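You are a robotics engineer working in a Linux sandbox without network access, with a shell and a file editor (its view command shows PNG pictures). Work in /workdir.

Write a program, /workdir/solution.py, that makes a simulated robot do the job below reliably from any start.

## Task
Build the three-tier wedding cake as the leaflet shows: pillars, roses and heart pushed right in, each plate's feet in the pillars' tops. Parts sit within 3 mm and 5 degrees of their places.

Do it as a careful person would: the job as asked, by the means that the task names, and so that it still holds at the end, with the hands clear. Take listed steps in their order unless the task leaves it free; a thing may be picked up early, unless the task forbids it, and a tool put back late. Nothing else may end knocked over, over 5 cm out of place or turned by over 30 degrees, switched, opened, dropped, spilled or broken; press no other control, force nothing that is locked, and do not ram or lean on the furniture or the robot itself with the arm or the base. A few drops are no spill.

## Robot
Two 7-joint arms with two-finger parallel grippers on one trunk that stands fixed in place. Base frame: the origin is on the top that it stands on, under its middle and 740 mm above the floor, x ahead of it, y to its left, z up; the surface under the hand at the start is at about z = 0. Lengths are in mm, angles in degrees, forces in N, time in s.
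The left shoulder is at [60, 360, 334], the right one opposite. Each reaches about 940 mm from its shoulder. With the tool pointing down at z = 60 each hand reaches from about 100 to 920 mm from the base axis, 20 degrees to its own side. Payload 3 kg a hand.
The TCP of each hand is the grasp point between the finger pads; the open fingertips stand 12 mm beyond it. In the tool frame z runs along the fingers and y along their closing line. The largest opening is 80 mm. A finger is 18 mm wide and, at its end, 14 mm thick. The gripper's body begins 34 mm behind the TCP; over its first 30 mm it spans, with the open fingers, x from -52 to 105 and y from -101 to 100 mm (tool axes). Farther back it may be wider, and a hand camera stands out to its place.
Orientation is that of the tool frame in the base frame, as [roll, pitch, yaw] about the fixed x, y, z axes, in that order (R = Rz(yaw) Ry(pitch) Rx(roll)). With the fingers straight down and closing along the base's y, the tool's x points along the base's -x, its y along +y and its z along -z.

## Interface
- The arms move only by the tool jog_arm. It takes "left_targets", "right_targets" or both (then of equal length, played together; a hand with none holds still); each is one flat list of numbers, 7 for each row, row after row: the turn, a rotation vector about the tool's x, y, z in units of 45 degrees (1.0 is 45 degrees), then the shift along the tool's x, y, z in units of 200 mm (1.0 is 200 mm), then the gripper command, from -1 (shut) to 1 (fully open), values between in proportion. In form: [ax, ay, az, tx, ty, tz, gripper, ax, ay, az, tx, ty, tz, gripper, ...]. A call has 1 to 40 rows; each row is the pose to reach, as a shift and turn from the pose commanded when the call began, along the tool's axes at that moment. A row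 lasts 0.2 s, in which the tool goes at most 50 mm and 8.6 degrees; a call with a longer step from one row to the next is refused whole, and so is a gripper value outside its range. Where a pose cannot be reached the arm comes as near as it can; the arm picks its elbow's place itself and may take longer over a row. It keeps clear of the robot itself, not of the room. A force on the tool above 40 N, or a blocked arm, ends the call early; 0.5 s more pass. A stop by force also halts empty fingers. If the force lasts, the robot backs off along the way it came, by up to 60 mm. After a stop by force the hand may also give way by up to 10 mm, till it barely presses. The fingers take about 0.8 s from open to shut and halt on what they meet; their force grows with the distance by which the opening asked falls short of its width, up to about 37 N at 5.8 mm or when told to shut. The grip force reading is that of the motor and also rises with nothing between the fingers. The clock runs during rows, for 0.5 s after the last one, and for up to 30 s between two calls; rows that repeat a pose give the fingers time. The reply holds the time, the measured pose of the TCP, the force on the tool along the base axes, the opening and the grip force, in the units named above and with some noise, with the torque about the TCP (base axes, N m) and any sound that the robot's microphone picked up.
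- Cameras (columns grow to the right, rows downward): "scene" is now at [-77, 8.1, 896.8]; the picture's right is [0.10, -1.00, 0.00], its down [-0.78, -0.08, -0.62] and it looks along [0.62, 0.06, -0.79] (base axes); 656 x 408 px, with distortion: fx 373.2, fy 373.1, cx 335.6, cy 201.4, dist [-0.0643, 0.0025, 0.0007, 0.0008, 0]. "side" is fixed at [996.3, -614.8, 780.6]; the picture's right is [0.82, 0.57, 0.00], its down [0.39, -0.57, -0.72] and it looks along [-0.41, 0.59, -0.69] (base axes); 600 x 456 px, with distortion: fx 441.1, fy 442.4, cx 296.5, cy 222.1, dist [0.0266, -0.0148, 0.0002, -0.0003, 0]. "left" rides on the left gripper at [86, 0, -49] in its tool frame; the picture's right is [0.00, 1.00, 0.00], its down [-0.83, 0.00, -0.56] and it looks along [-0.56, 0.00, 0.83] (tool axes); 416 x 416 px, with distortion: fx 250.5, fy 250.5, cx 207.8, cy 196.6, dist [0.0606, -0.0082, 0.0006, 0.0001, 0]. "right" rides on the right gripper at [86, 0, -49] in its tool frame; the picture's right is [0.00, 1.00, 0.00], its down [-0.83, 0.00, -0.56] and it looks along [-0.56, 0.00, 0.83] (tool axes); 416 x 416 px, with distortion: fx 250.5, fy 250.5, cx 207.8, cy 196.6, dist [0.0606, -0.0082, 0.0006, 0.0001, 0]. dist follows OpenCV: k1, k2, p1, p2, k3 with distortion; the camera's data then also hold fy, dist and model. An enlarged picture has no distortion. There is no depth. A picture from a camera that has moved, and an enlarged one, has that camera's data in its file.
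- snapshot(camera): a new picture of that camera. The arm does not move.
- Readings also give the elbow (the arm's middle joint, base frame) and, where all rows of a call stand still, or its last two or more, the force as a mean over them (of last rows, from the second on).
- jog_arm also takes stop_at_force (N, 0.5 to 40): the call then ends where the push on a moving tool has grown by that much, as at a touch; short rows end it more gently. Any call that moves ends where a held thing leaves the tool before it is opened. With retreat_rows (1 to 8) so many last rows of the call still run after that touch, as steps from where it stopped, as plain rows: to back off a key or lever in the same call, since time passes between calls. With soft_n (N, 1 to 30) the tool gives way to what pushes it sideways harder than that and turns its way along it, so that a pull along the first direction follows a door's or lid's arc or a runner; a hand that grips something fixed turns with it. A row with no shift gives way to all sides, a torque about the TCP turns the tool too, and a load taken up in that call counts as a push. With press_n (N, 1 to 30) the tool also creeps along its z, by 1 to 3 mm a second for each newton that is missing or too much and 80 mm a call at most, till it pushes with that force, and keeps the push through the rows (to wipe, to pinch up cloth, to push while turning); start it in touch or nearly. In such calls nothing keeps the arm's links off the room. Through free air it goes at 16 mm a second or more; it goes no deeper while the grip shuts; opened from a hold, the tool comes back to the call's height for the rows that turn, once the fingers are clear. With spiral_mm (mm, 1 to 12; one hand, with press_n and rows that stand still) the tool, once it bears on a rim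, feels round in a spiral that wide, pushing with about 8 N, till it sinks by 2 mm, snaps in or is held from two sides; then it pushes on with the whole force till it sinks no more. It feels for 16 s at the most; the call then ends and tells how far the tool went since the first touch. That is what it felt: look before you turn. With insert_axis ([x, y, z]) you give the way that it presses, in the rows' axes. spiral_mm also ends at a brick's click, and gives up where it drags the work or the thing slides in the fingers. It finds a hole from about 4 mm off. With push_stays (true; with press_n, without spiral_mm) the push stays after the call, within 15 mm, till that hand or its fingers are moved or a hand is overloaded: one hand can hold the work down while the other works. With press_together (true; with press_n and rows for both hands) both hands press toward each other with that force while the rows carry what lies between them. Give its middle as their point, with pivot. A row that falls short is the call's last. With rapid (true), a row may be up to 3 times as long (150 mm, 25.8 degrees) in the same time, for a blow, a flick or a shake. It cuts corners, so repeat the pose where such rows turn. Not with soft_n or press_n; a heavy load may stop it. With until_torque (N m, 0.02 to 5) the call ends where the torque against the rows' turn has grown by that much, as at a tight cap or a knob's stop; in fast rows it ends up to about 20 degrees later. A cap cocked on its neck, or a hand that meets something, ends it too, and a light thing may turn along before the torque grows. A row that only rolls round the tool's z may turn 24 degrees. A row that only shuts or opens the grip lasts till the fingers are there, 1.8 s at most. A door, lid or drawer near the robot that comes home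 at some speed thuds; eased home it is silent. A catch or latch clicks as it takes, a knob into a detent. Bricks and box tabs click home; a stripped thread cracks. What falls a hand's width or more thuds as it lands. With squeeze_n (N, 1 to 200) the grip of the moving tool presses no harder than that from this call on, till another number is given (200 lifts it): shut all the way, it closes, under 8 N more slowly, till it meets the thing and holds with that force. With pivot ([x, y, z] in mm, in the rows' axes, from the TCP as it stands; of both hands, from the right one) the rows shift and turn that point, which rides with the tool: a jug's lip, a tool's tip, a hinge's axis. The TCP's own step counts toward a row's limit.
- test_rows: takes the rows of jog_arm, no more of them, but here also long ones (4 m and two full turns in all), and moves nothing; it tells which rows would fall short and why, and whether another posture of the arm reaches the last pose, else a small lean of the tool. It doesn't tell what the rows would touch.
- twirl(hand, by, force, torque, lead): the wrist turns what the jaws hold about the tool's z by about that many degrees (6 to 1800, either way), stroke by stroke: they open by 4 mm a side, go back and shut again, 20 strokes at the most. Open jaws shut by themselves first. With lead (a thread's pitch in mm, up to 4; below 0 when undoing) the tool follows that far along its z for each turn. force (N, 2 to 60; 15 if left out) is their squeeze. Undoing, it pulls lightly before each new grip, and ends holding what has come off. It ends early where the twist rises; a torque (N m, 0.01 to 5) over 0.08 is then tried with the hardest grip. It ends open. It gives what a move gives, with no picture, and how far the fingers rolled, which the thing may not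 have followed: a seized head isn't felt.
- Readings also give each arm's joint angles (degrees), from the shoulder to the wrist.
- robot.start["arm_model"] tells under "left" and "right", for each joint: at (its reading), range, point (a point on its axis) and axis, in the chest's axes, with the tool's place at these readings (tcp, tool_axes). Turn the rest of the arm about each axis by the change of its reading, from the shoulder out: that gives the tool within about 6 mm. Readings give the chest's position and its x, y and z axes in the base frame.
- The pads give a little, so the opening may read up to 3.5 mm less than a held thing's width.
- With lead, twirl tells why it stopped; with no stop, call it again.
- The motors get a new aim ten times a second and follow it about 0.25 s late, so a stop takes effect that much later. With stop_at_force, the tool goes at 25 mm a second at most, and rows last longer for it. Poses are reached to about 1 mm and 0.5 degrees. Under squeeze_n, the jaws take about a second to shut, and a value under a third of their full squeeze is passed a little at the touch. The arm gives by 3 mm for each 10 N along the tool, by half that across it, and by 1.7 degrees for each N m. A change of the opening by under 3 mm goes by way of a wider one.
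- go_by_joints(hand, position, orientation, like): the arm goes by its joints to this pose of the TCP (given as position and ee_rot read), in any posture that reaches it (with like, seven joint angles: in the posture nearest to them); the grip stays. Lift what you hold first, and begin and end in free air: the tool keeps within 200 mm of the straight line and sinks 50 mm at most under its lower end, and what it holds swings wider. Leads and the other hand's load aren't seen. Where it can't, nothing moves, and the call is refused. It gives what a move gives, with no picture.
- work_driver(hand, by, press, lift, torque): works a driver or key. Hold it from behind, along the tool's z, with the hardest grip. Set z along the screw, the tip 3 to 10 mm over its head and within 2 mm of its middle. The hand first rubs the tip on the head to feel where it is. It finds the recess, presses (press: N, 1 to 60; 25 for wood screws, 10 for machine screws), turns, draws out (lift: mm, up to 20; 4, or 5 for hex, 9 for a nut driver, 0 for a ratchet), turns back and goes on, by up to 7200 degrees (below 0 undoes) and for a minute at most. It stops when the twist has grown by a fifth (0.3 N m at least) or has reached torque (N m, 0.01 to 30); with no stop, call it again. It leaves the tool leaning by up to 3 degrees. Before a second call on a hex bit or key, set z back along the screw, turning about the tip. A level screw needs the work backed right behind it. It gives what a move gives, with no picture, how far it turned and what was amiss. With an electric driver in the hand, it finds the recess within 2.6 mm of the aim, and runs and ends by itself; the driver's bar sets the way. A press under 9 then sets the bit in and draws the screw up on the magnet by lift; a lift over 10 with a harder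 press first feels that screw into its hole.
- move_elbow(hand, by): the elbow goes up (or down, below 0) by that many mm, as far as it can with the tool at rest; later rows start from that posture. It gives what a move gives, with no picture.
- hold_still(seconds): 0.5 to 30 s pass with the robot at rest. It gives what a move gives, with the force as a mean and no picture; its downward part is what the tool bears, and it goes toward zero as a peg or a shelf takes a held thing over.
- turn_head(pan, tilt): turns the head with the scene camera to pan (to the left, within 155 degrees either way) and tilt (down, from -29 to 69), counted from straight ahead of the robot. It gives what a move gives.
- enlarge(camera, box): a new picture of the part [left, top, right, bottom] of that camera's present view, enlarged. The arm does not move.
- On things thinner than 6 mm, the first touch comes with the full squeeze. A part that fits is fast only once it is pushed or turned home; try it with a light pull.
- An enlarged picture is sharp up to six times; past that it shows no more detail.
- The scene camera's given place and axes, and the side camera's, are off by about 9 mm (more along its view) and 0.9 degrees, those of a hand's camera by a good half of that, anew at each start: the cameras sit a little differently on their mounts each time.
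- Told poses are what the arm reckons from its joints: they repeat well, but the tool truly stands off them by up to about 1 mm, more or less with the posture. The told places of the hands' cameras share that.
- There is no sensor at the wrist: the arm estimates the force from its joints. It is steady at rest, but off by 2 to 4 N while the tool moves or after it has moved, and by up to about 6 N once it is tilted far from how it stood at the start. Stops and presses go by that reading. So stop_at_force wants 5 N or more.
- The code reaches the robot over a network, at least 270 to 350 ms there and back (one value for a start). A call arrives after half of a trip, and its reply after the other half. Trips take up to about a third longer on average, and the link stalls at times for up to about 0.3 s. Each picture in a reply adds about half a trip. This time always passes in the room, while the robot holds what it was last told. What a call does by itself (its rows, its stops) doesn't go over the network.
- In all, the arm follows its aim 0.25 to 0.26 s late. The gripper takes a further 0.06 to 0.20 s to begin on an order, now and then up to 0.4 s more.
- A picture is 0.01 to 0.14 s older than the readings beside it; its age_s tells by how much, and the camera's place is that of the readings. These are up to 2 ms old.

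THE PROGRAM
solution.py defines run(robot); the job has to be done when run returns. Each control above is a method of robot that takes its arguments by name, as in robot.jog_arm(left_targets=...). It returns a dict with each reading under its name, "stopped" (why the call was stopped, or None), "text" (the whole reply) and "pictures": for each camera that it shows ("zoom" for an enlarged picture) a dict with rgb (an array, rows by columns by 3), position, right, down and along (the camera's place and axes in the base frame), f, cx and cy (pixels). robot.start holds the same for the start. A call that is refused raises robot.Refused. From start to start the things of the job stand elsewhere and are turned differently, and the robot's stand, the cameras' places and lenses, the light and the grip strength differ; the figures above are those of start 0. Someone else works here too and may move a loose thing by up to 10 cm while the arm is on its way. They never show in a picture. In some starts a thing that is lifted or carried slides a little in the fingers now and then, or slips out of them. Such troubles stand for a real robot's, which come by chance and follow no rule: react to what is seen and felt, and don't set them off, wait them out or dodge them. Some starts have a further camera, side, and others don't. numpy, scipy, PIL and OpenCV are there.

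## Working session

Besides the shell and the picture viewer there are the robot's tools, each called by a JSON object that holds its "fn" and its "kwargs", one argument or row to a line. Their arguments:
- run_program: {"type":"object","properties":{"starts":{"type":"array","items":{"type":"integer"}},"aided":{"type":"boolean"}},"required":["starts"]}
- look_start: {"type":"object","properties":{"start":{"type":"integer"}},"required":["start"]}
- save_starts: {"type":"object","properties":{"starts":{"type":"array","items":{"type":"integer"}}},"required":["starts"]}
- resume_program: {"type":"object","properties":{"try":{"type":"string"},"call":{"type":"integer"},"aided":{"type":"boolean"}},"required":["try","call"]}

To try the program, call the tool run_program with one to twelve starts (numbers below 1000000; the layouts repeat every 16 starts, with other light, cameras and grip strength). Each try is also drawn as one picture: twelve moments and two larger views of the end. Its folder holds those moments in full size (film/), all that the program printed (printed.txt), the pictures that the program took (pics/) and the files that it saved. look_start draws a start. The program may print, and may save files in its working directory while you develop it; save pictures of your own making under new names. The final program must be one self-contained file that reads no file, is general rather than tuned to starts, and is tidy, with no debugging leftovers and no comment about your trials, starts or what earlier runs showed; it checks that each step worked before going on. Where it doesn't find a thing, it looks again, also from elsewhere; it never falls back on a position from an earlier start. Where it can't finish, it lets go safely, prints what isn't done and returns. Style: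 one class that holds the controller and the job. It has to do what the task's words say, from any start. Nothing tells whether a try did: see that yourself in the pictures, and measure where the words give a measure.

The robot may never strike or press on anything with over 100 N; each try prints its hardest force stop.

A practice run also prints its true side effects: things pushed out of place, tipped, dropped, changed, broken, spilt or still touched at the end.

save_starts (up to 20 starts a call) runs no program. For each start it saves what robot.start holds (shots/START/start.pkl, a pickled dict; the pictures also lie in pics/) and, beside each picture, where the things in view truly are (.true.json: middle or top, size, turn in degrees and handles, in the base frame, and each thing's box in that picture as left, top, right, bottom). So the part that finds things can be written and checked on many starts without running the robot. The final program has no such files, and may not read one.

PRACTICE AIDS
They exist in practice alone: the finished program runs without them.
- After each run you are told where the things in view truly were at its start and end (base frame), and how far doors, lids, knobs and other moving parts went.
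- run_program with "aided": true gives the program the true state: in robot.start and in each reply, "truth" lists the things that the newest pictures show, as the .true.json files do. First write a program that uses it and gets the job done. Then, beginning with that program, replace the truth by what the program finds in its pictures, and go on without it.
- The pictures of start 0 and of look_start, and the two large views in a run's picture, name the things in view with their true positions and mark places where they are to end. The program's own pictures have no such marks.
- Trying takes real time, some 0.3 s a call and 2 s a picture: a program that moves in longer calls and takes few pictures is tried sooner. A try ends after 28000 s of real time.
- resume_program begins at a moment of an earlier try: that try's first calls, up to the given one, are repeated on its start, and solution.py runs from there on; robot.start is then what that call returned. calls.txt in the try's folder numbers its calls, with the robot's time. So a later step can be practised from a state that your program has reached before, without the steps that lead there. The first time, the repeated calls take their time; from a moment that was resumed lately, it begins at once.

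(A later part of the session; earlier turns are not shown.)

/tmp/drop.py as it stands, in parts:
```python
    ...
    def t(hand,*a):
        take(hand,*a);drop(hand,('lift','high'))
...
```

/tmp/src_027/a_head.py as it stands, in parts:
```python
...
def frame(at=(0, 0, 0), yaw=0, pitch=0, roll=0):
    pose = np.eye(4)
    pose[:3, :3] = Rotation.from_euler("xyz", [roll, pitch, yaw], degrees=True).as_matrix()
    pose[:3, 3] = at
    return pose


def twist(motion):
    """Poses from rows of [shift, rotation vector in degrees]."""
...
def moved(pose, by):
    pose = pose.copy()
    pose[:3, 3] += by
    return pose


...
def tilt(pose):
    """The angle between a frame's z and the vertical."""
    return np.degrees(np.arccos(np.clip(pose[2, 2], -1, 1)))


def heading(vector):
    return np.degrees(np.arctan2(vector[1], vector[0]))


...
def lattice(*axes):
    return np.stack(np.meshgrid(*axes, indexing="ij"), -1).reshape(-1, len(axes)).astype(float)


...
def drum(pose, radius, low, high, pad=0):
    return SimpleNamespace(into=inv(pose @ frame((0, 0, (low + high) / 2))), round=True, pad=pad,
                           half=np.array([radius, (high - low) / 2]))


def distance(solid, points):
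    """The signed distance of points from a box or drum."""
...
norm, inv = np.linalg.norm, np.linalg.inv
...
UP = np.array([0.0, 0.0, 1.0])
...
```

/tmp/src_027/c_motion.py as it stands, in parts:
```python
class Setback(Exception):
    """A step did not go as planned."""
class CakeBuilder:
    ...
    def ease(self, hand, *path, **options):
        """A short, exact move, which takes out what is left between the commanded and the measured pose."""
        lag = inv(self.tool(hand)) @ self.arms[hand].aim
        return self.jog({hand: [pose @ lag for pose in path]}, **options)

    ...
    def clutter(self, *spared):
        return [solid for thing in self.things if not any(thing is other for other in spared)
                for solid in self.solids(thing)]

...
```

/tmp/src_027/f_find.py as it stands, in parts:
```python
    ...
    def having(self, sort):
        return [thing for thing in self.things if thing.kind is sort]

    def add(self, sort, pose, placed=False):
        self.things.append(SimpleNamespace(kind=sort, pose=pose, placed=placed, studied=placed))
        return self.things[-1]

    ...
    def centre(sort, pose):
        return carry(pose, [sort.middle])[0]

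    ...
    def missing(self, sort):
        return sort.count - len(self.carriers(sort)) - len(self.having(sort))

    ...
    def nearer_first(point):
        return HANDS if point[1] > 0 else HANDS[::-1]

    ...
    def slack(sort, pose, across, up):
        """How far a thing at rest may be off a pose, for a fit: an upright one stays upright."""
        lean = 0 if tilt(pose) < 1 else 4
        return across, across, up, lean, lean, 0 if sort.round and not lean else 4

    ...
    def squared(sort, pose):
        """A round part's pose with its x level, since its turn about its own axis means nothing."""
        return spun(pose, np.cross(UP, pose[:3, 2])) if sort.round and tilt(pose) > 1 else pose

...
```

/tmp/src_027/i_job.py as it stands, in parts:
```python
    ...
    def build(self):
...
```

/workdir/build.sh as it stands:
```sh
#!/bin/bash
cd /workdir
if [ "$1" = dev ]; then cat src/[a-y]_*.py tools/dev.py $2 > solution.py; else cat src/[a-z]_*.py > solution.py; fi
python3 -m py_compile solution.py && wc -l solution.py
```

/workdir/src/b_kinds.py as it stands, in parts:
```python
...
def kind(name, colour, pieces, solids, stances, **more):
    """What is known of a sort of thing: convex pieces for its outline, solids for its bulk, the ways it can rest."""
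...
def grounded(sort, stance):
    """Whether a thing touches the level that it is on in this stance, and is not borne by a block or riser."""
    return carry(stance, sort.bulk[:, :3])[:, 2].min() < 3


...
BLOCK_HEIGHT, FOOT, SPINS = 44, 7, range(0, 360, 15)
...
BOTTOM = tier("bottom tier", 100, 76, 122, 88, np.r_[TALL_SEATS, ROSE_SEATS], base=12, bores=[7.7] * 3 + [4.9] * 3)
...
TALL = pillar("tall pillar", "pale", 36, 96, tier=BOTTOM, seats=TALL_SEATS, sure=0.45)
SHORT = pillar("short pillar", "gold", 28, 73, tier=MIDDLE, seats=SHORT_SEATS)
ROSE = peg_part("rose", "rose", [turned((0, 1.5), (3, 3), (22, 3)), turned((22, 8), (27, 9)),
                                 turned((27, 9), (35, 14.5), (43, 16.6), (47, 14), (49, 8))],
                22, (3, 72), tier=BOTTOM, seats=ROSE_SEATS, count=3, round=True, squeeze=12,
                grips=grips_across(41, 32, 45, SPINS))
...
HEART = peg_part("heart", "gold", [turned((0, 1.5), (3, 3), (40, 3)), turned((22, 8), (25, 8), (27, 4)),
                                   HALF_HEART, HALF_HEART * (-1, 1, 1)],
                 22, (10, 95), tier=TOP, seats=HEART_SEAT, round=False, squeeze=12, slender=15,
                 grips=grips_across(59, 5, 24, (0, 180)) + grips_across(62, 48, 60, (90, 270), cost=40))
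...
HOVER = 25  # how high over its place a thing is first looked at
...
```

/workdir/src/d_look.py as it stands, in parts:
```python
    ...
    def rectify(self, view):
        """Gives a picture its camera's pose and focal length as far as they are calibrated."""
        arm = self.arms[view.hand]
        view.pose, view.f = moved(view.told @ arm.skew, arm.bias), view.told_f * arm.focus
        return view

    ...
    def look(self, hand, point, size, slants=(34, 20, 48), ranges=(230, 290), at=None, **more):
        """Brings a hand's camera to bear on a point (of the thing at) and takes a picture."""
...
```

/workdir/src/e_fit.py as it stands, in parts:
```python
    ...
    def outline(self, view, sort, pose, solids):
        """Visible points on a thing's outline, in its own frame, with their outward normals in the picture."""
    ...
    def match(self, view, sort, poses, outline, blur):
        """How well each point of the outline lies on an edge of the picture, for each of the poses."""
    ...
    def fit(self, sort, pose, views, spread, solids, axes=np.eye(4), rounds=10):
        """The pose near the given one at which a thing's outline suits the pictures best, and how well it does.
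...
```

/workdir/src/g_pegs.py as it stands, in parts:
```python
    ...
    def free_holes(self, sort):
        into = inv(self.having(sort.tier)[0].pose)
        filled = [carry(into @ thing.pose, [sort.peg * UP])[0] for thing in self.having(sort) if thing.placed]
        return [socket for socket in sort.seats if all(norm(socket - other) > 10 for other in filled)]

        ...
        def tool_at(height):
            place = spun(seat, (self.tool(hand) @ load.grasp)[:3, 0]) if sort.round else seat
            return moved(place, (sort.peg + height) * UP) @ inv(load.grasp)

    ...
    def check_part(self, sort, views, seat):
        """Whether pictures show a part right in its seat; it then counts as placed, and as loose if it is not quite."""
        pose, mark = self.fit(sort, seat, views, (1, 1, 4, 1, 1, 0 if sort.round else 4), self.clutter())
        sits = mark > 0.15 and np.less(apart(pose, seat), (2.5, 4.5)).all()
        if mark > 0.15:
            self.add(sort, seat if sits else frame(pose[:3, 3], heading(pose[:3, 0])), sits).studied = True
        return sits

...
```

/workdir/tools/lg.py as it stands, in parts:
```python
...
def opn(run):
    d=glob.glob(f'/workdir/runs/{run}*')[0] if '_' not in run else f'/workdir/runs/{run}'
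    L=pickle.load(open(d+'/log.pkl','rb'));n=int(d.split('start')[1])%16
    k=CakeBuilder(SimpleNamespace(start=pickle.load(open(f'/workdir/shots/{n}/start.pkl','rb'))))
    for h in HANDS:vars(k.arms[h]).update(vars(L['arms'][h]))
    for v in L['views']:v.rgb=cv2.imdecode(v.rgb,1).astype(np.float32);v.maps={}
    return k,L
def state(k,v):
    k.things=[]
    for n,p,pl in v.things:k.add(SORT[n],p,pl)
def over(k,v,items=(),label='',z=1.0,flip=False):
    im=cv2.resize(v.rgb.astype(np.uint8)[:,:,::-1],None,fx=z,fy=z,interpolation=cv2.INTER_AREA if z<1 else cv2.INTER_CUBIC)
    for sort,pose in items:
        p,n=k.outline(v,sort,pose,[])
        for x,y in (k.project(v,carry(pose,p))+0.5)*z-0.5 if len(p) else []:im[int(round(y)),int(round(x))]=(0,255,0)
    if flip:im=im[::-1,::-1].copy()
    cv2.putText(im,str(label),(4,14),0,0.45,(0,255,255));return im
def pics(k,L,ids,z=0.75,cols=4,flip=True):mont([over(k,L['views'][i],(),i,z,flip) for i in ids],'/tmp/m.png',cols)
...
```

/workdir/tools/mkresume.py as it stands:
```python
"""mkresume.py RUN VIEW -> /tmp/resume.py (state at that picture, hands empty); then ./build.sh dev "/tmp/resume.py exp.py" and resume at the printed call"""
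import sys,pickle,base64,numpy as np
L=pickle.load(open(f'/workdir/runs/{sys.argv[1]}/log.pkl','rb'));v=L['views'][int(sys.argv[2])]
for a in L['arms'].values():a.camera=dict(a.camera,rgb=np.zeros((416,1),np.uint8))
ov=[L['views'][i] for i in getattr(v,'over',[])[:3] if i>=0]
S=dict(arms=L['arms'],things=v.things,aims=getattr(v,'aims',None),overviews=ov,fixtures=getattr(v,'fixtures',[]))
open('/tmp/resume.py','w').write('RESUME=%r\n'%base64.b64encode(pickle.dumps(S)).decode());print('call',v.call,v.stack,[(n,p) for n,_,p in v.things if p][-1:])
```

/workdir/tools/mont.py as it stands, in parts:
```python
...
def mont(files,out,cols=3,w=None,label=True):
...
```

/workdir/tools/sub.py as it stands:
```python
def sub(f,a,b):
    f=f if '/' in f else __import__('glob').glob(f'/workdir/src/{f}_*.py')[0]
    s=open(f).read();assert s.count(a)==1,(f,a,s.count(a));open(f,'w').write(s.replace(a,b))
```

View /tmp/m.png

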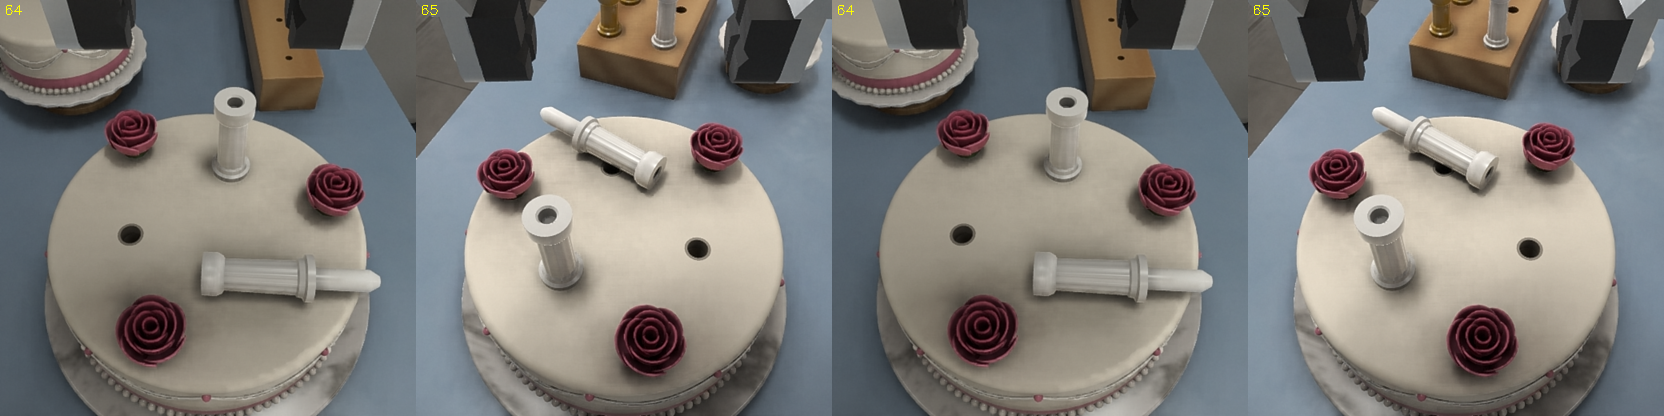

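```bash
cd /workdir && grep -A75 'DROP top' runs/030_start525/trace.txt | grep -v 'take_stock\| park\|photo' | cut -c1-165 | head -52; cat > /tmp/a4.py <<'E'
from lg import *
k,L=opn('030_start525')
ids=[v.n for v in L['views'] if 'mount_top' in v.stack and 'take' not in v.stack and 'locate' not in v.stack]
print(ids,[[(x['centre'],x['tilt']) for x in L['views'][i].truth if 'top cake' in x['name']] for i in ids])
pics(k,L,ids[:12],0.7,6)
E
PYTHONPATH=$PYTHONPATH:tools python3 /tmp/a4.py | cut -c1-650
```

```text
859/1390 #421 DROP top tier lift
860/1393 #422   . jog r 1 [ 574.3 -277.4   95. ] t179.9 y-170.1 lag [0.28 0.17] F [ 1.   1.1 -0.4] gap 80.10 0.10 
864/1397 #424   . jog r 4 [ 574.2 -277.5   94.9] t179.9 y-170.1 lag [0.24 0.17] F [0.7 0.1 0.2] gap 67.80 2.50 
864/1397 #424 WORK right [614.6  -0.6 286. ] t180.0 y179.3 room 10
870/1408 #425   . jog l 22 [619.3 238.2 311. ] t124.4 y-90.4 lag [0.52 0.29] F [-0.7  1.  -1.6] gap 59.80 0.00 
874/1416 #426   . jog r 16 [614.3  -0.6 319.6] t179.9 y179.4 lag [0.51 0.15] F [ 1.6 -0.3 -0.7] gap 64.50 3.80 
875/1419 #427   . jog r 2 [614.5  -0.8 318.3] t180.0 y179.4 lag [0.38 0.06] F [ 0.6  0.6 -1. ] gap 64.50 3.60 
875/1419 #427  eyes ['right', 'left']
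875/1425 #429  fit 119 gauge top tier [149, 150] q 0.07 [614.6  -0.7 332.9] t0.7 y178.3 d [ 0.1  0.1 -0.4] a1.3
875/1425 #429  fit 120 gauge top tier [149, 150] q 0.08 [609.6   1.8 332.1] t0.5 y177.6 d [-4.9  2.6 -1.2] a1.8
875/1425 #429 SETBACK the top tier cannot be made out in the fingers
875/1425 #429 RECOVER
875/1425 #429 WORK right [614.6  -0.6 286. ] t180.0 y179.3 room 10
878/1430 #430   . jog l 2 [619.2 238.1 311.2] t124.4 y-90.3 lag [0.52 0.27] F [-0.8  0.1 -0.5] gap 59.80 0.00 
879/1435 #431   . jog r 2 [614.5  -0.8 318.3] t180.0 y179.4 lag [0.38 0.06] F [ 0.6  0.6 -0.2] gap 64.50 3.40 
879/1435 #431  eyes ['right', 'left']
879/1439 #433  fit 121 gauge top tier [151, 152] q 0.09 [610.8   0.3 332.7] t0.7 y179.0 d [-3.7  1.1 -0.6] a0.8
879/1440 #433  fit 122 gauge top tier [151, 152] q 0.06 [582.8  -1.4 292.9] t57.4 y179.0 d [-31.7  -0.5 -40.4] a57.5
879/1440 #433 SETBACK the top tier cannot be made out in the fingers
879/1440 #433 RECOVER
879/1440 #433 WORK right [614.6  -0.6 286. ] t180.0 y179.3 room 10
882/1445 #434   . jog l 2 [619.2 238.1 311.2] t124.4 y-90.3 lag [0.52 0.27] F [-1.   0.2 -0.9] gap 59.80 0.00 
883/1450 #435   . jog r 2 [614.5  -0.8 318.3] t180.0 y179.4 lag [0.38 0.06] F [ 0.4  0.1 -0.3] gap 64.50 3.40 
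883/1450 #435  eyes ['right', 'left']
883/1454 #437  fit 123 gauge top tier [153, 154] q 0.06 [615.1  -1.2 333.4] t1.3 y179.8 d [ 0.6 -0.4  0.1] a1.3
883/1455 #437  fit 124 gauge top tier [153, 154] q 0.34 [614.8  -1.3 307.9] t0.6 y-179.4 d [  0.3  -0.4 -25.4] a1.3
886/1459 #438   . jog r 4 [614.2   0.4 326.8] t179.5 y178.0 lag [0.4  0.14] F [ 1.6  0.2 -1. ] gap 64.50 3.60 
886/1462 #440  fit 125 gauge top tier [155, 156] q 0.33 [614.5  -0.2 316.9] t0.3 y178.5 d [-0.1 -0.1  0.4] a0.6
886/1462 #440  feet 0.28
886/1462 #440  feet 0.64
886/1462 #440 SETBACK the top tier's feet are not over the pillars
886/1462 #440 RECOVER
891/1472 #441   . jog r 19 [ 340.  -530.1  419.8] t179.9 y179.9 lag [0.24 0.17] F [ 1.   1.2 -1.8] gap 64.50 3.40 
893/1473 #442   . go_ r 0 [ 340.2 -530.2  420.1] t179.8 y180.0 lag [0.34 0.2 ] F [ 0.  -0.6 -2.1] gap 64.50 3.70 
898/1483 #443   . jog l 23 [643.1  12.5 448.7] t157.7 y28.8 lag [0.91 0.17] F [-1.8 -0.7 -1. ] gap 59.80 0.00 
898/1484 #444  fit 126 find_cake bottom tier [157] q 0.41 [616.5  -0.1  88. ] t0.0 y-180.0 d [1.7 6.3 0. ] a0.0
898/1484 #444 CAKE [614.8  -0.4  88. ] t0.0 y-180.0
898/1484 #444 WORK right [614.   -0.5 310.9] t179.7 y-121.3 room 10
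907/1500 #445   . jog l 37 [413.7 123.6 324.2] t127.1 y-30.6 lag [0.52 0.2 ] F [-1.5 -2.2 -1. ] gap 59.80 0.10 
912/1508 #446   . jog r 21 [614.4  -0.  342.5] t179.7 y-121.4 lag [0.79 0.22] F [ 2.2 -0.6 -2. ] gap 64.50 3.30 
912/1508 #446  eyes ['right', 'left']
912/1512 #448  fit 127 gauge top tier [158, 159] q 0.35 [614.8  -0.8 332.6] t0.3 y-176.5 d [-0.2 -0.7  0. ] a0.4
915/1516 #449   . jog r 4 [613.2  -0.2 326.9] t179.7 y-121.4 lag [0.66 0.29] F [ 2.1  0.  -1.2] gap 64.50 3.50 
915/1519 #451  fit 128 gauge top tier [160, 161] q 0.33 [613.9  -0.6 316.7] t0.5 y-177.3 d [ 0.3  0.4 -0.2] a0.8
915/1519 #451  feet 0.09
915/1519 #451  feet 0.80
915/1519 #451 SETBACK the top tier's feet are not over the pillars
915/1519 #451 RECOVER
915/1519 #451 SET DOWN right
922/1529 #452   . jog r 21 [ 589.3 -469.8  399.8] t179.1 y-179.9 lag [0.66 0.22] F [ 0.   0.2 -1.1] gap 64.50 3.80 
924/1532 #453   . jog r 7 [ 589.3 -469.   147.4] t179.1 y-179.9 lag [0.31 0.3 ] F [ 1.9  0.3 -2. ] gap 64.50 3.10 
925/1535 #454   . jog r 3 [ 589.2 -469.2   88. ] t179.1 y-179.9 lag [0.4 0.3] F [ 1.6 -0.7 -0.4] gap 64.50 4.00 
[149, 150, 151, 152, 153, 154, 155, 156, 158, 159, 160, 161] [[([615.0, -1.0, 280.0], 0)], [([615.0, -1.0, 280.0], 0)], [([615.0, -1.0, 280.0], 0)], [([615.0, -1.0, 280.0], 0)], [([615.0, -1.0, 280.0], 0)], [([615.0, -1.0, 280.0], 0)], [([615.0, 0.0, 289.0], 1)], [([615.0, 0.0, 289.0], 1)], [([615.0, -1.0, 305.0], 0)], [([615.0, -1.0, 305.0], 0)], [([614.0, -1.0, 289.0], 0)], [([614.0, -1.0, 289.0], 0)]]
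```

View /tmp/m.png

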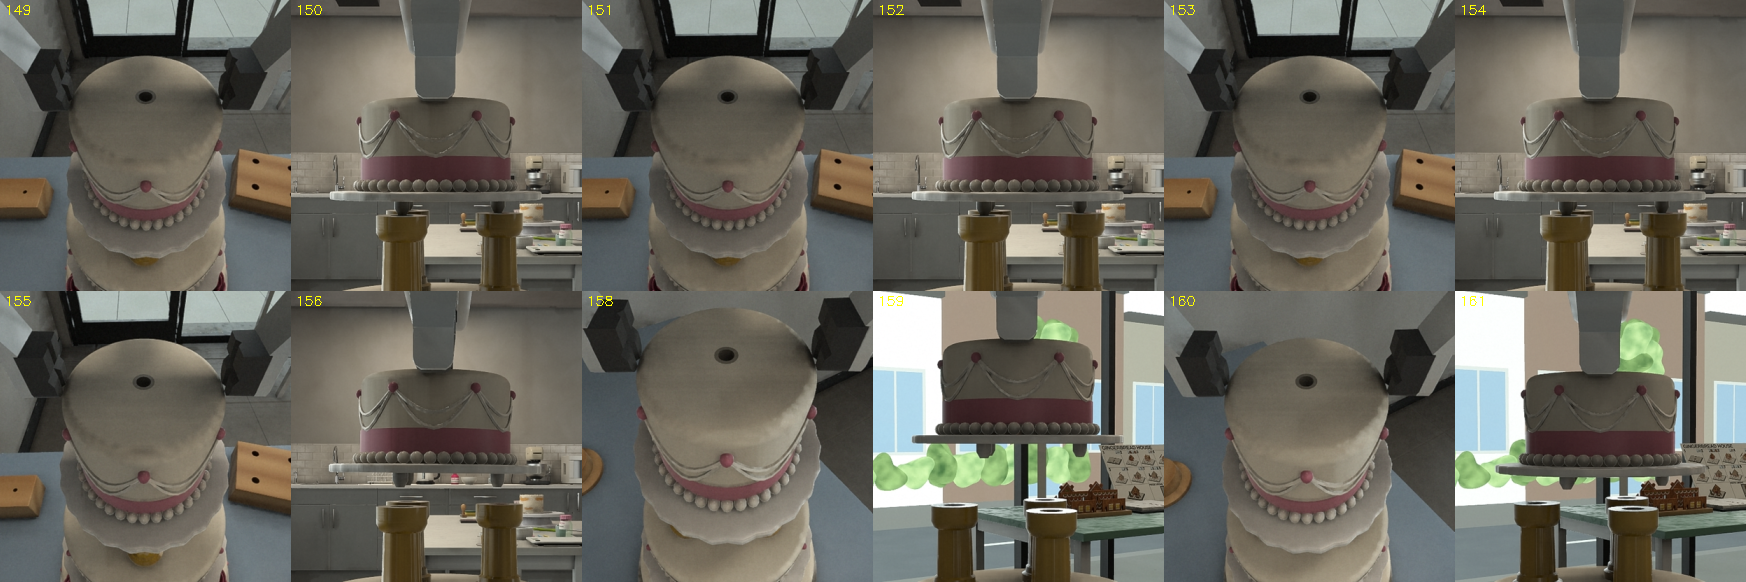

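```bash
cd /workdir; cat > /tmp/ed.py <<'E'
from sub import sub
sub('d','''        """Pictures of a point from both hands' cameras, whose lines of sight cross there."""
        views, yaws = [], np.r_[0:360:20]
        for hand in self.nearer_first(point)[::-1]:
            views.append(self.look(hand, point, size, (34, 45, 25), (260, 330), at, yaws=yaws))
            yaws = heading(views[-1].pose[:3, 2]) + np.r_[70:300:20]
        return views
''','''        """Two pictures whose lines of sight cross at a point, one from each hand if both can get there."""
        (near, far), aspects = self.nearer_first(point), (point, size, (34, 45, 25), (260, 330), at)
        try:
            first = self.look(far, *aspects, yaws=range(0, 360, 20))
        except Setback:
            first = self.look(near, *aspects, yaws=range(0, 360, 20))
        return [first, self.look(near, *aspects, yaws=heading(first.pose[:3, 2]) + np.r_[70:300:20])]
''')
sub('e','''    def search(self, sort, view, count, levels):''','''    def search_top(self, sort, tier, views):
        """The likeliest pose and quality of a part that rests on a tier, going by edges since it may be as pale."""
        spots = lattice(*[np.arange(-tier.kind.radius, tier.kind.radius, 4)] * 2, *[[0]] * 4)
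        shifts, hits = twist(spots[norm(spots, axis=1) < tier.kind.radius]), []
        for stance in [stance for stance in sort.stances if grounded(sort, stance)]:
            pose = moved(stance, tier.pose[:3, 3] - self.centre(sort, stance) * (1, 1, 0))
            scores = sum(self.match(view, sort, shifts @ pose, self.outline(view, sort, pose, []), 4).mean(1)
                         for view in views)
            hits.append((scores.max(), shifts[scores.argmax()] @ pose))
        fits = [self.fit(sort, pose, views, self.slack(sort, pose, 3, 1), self.clutter())
                for _, pose in sorted(hits, key=lambda hit: -hit[0])[:8]]
        return max(fits, key=lambda fit: fit[1])

    def search(self, sort, view, count, levels):''')
sub('f','''        """The things of a sort that are still to be placed, upright ones first."""''',
'''        """The things of a sort that are to be placed next: those that stray on the cake, else upright ones first."""''')
sub('f','''        return sorted(things, key=''','''        cake = drum(self.having(BOTTOM)[0].pose, BOTTOM.radius, 0, 400)
        strays = [thing for thing in things if distance(cake, [self.centre(sort, thing.pose)])[0] < 0]
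        return sorted(strays or things, key=''')
sub('g','''        """Whether a part that is missing turns out to sit in one of the holes that were taken to be free."""
''','''        """Looks for a missing part on its tier. Returns whether it sits in a hole that was taken to be free."""
''')
sub('g','''        return any(self.missing(sort) and self.check_part(sort, views, tier.pose @ frame(socket - sort.peg * UP, 90))
                   for socket in self.free_holes(sort))
''','''        for socket in self.free_holes(sort):
            if self.missing(sort) and self.check_part(sort, views, tier.pose @ frame(socket - sort.peg * UP, 90)):
                return True
        pose, mark = self.search_top(sort, tier, views)
        if self.missing(sort) and mark > 0.25:
            self.add(sort, self.squared(sort, pose)).studied = True
        return False
''')
sub('g','''self.ease(hand, tool_at(9), step=10, rest=2)''','''self.ease(hand, tool_at(9), step=5, rest=2, stop_at_force=6)''')
sub('h','''            if tilt(held) > 10:
                raise Setback("the top tier turned in the fingers")''','''            if tilt(held) > 10 or len(levels) == 1 and held[2, 3] < work.seat[2, 3] + FOOT + HOVER - 8:
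                raise Setback("the top tier shifted in the fingers")''')
E
PYTHONPATH=tools python3 /tmp/ed.py; cat > /tmp/a5.py <<'E'
from lg import *
ims=[]
for run in sys.argv[1:]:
    k,L=opn(run)
    ids=[v.n for v in L['views'] if 'review' in v.stack]
    for a in ids[::2][:7]:
        vs=[k.rectify(L['views'][i]) for i in(a,a+1)];state(k,vs[0])
        sort=next(s for s in(ROSE,TALL,SHORT,HEART) if sum(t.placed for t in k.having(s))<s.count)
        tier=k.having(sort.tier)[0];t=time.time();p,m=k.search_top(sort,tier,vs)
        tr=[(x['centre'],x['tilt']) for x in vs[0].truth if sort.name.split()[-1] in x['name'] and 'block' not in x['name'] and x['centre'][2]>80 and (x['tilt']>10 or x['centre'][2]>tier.pose[2,3]+20)]
        print(run,a,sort.name,'%.2f'%m,k.centre(sort,p).round(),round(tilt(p)),tr,'%.1fs'%(time.time()-t))
        if m>0.15:ims.append(over(k,vs[0],[(sort,p)],'%s %.2f'%(a,m),0.7))
        for v in vs:v.maps={}
mont(ims[:12],'/tmp/m.png',6)
E
PYTHONPATH=$PYTHONPATH:tools python3 /tmp/a5.py 030_start523 030_start513 030_start518 030_start521 030_start525 028_start409 | cut -c1-170
```

```text
030_start523 42 rose 0.32 [578. -26. 103.] 70 [] 2.2s
030_start523 64 tall pillar 0.49 [649.  -1. 100.] 93 [([653.0, 0.0, 101.0], 92)] 2.6s
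030_start523 168 tall pillar 0.52 [646. -31.  97.] 91 [([650.0, -30.0, 96.0], 91)] 2.4s
030_start523 220 tall pillar 0.54 [645. -30.  97.] 90 [([650.0, -30.0, 96.0], 91)] 2.5s
030_start523 261 tall pillar 0.55 [646. -31.  97.] 92 [([650.0, -30.0, 96.0], 91)] 2.7s
030_start523 302 tall pillar 0.60 [645. -31.  97.] 91 [([650.0, -30.0, 96.0], 91)] 2.6s
030_start523 343 tall pillar 0.54 [645. -30.  97.] 91 [([650.0, -30.0, 96.0], 91)] 2.3s
030_start513 41 rose 0.03 [696.  44. 103.] 73 [] 2.1s
030_start513 74 tall pillar 0.04 [660. 113. 100.] 95 [] 1.9s
030_start513 108 short pillar 0.16 [644.   6. 218.] 89 [] 0.9s
030_start513 136 heart 0.00 [626.  34. 305.] 95 [] 1.2s
030_start518 54 rose 0.29 [574. 112. 105.] 68 [] 2.0s
030_start518 76 tall pillar 0.05 [660. -15. 100.] 86 [] 2.4s
030_start518 110 short pillar 0.20 [646.  92. 219.] 92 [] 1.0s
030_start518 168 heart 0.00 [624.  34. 306.] 96 [] 0.9s
030_start521 35 rose 0.41 [700. 149. 103.] 66 [] 2.6s
030_start521 73 tall pillar 0.07 [669. 207. 100.] 90 [] 2.4s
030_start521 107 short pillar 0.27 [631. 120. 218.] 96 [] 1.2s
030_start521 162 heart 0.14 [598. 137. 355.] 0 [] 1.3s
030_start525 49 rose 0.10 [696.   4. 105.] 73 [] 2.1s
030_start525 66 tall pillar 0.02 [617.  82. 100.] 86 [] 2.0s
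030_start525 133 short pillar 0.15 [630.  28. 219.] 92 [] 1.2s
028_start409 55 rose 0.29 [574. 214. 105.] 72 [] 1.9s
028_start409 81 tall pillar 0.06 [657.  86. 100.] 93 [] 1.4s
028_start409 146 short pillar 0.18 [585. 150. 220.] 96 [] 0.9s
```

View /tmp/m.png

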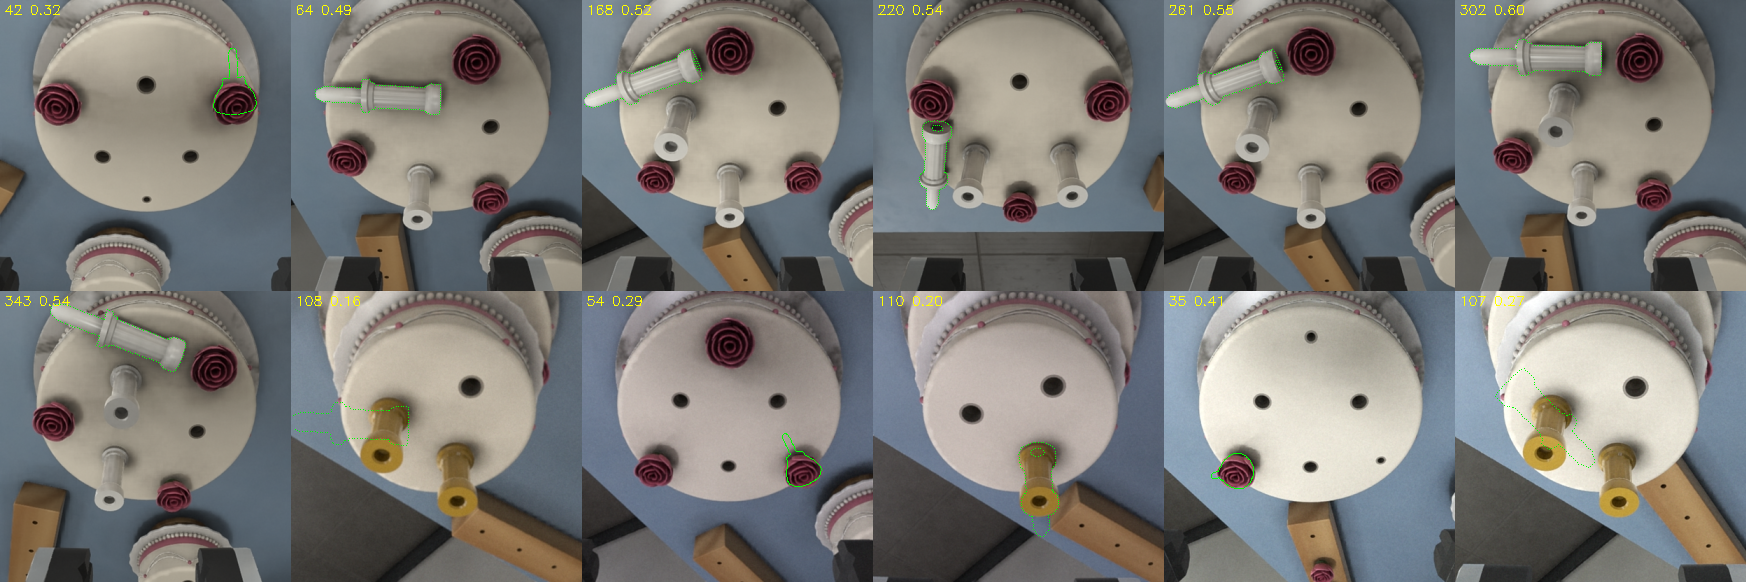

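```bash
cd /workdir && sed -i 's/if self.missing(sort) and mark > 0.25:/if self.missing(sort) and mark > 0.3:/' src/g_pegs.py; python3 tools/mkresume.py 030_start523 64; cat > /tmp/x.py <<'E'
def DEV(k):
    k.make_room=lambda:None
    mp=k.mount_part;n=[]
    def m(sort):
        if not n:n.append(1);raise Setback('fake')
        if sort is SHORT:raise SystemError
        mp(sort)
    k.mount_part=m
    k.mount_middle=lambda s:1/0
    k.build()
E
./build.sh dev "/tmp/resume.py /tmp/x.py"
```

```text
call 168 ['mount_part', 'review', 'look_twice', 'look'] [('tall pillar', np.True_)]
1852 solution.py
```

{"fn": "resume_program", "kwargs": {
  "try": "030_start523",
  "call": 168,
  "aided": true
}}

```text
start 523: the program ran to its end; ended at 514 s after 75 calls; force stops 0; side effects: none; picture: runs/031_start523/film.png
truly, at the start (base frame, mm): middle cake tier middle [516.0, 309.0, 62.0], turned 68.0 degrees; top cake tier middle [560.0, -247.0, 57.0], turned 82.0 degrees; heart topper middle [755.0, 444.0, 60.0], turned 83.0 degrees; tall white pillar middle [662.0, -324.0, 56.0], turned 90.0 degrees; short gold pillar middle [722.0, -324.0, 53.0], turned 90.0 degrees; sugar rose middle [733.0, 254.0, 47.0], turned 83.0 degrees; tall white pillar middle [662.0, -261.0, 56.0], turned 90.0 degrees; short gold pillar middle [722.0, -261.0, 53.0], turned 90.0 degrees; sugar rose middle [740.0, 317.0, 47.0], turned 83.0 degrees; tall white pillar middle [662.0, -198.0, 56.0], turned 90.0 degrees; short gold pillar middle [722.0, -198.0, 53.0], turned 90.0 degrees; sugar rose middle [747.0, 381.0, 47.0], turned 83.0 degrees; narrow wooden riser middle [560.0, -247.0, 18.0], turned 82.0 degrees; bottom cake tier middle [615.0, 50.0, 44.0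], turned 90.0 degrees; wide wooden riser middle [516.0, 309.0, 18.0], turned 68.0 degrees; pillar block middle [692.0, -261.0, 22.0], turned 90.0 degrees
truly, at the end (base frame, mm): middle cake tier middle [516.0, 309.0, 62.0], turned 68.0 degrees; top cake tier middle [560.0, -247.0, 57.0], turned 82.0 degrees; heart topper middle [755.0, 444.0, 60.0], turned 83.0 degrees; tall white pillar middle [639.0, 92.0, 100.0], turned 135.0 degrees; short gold pillar middle [722.0, -324.0, 53.0], turned 90.0 degrees; sugar rose middle [694.0, 50.0, 91.0], turned 69.0 degrees; tall white pillar middle [566.0, 50.0, 100.0], turned -73.0 degrees; short gold pillar middle [722.0, -261.0, 53.0], turned 90.0 degrees; sugar rose middle [575.0, 119.0, 91.0], turned 69.0 degrees; tall white pillar middle [639.0, 9.0, 100.0], turned 111.0 degrees; short gold pillar middle [722.0, -198.0, 53.0], turned 90.0 degrees; sugar rose middle [575.0, -18.0, 91.0], turned 59.0 degrees; bottom cake tier middle [615.0, 50.0, 44.0], turned 90.0 degrees; wide wooden riser middle [516.0, 309.0, 18.0], turned 68.0 degrees; flower block middle [744.0, 349.0, 22.0], turned 83.0 degrees; wedding cake leaflet middle [308.0, -213.0, 133.0], turned 101.0 degrees
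Setback: fake
Traceback (most recent call last):
  File "solution.py", line 1837, in run
    DEV(k) if 'DEV' in globals() else k.build()
    ~~~^^^
  File "solution.py", line 1852, in DEV
    k.build()
    ~~~~~~~^^
  File "solution.py", line 1760, in build
    self.persist(step, sort)
    ~~~~~~~~~~~~^^^^^^^^^^^^
  File "solution.py", line 1731, in persist
    return step(*arguments)
  File "solution.py", line 1851, in <lambda>
    k.mount_middle=lambda s:1/0
                            ~^~
ZeroDivisionError: division by zero
```

```bash
cd /workdir && ls && cat build.sh && wc -l src/*
```

```text
__pycache__
build.sh
pics
runs
shots
solution.py
src
start0
tools
#!/bin/bash
cd /workdir
if [ "$1" = dev ]; then cat src/[a-y]_*.py tools/dev.py $2 > solution.py; else cat src/[a-z]_*.py > solution.py; fi
python3 -m py_compile solution.py && wc -l solution.py
  139 src/a_head.py
  118 src/b_kinds.py
  326 src/c_motion.py
  168 src/d_look.py
  192 src/e_fit.py
  176 src/f_find.py
  335 src/g_pegs.py
  252 src/h_tiers.py
   59 src/i_job.py
    4 src/z_run.py
 1769 total
```

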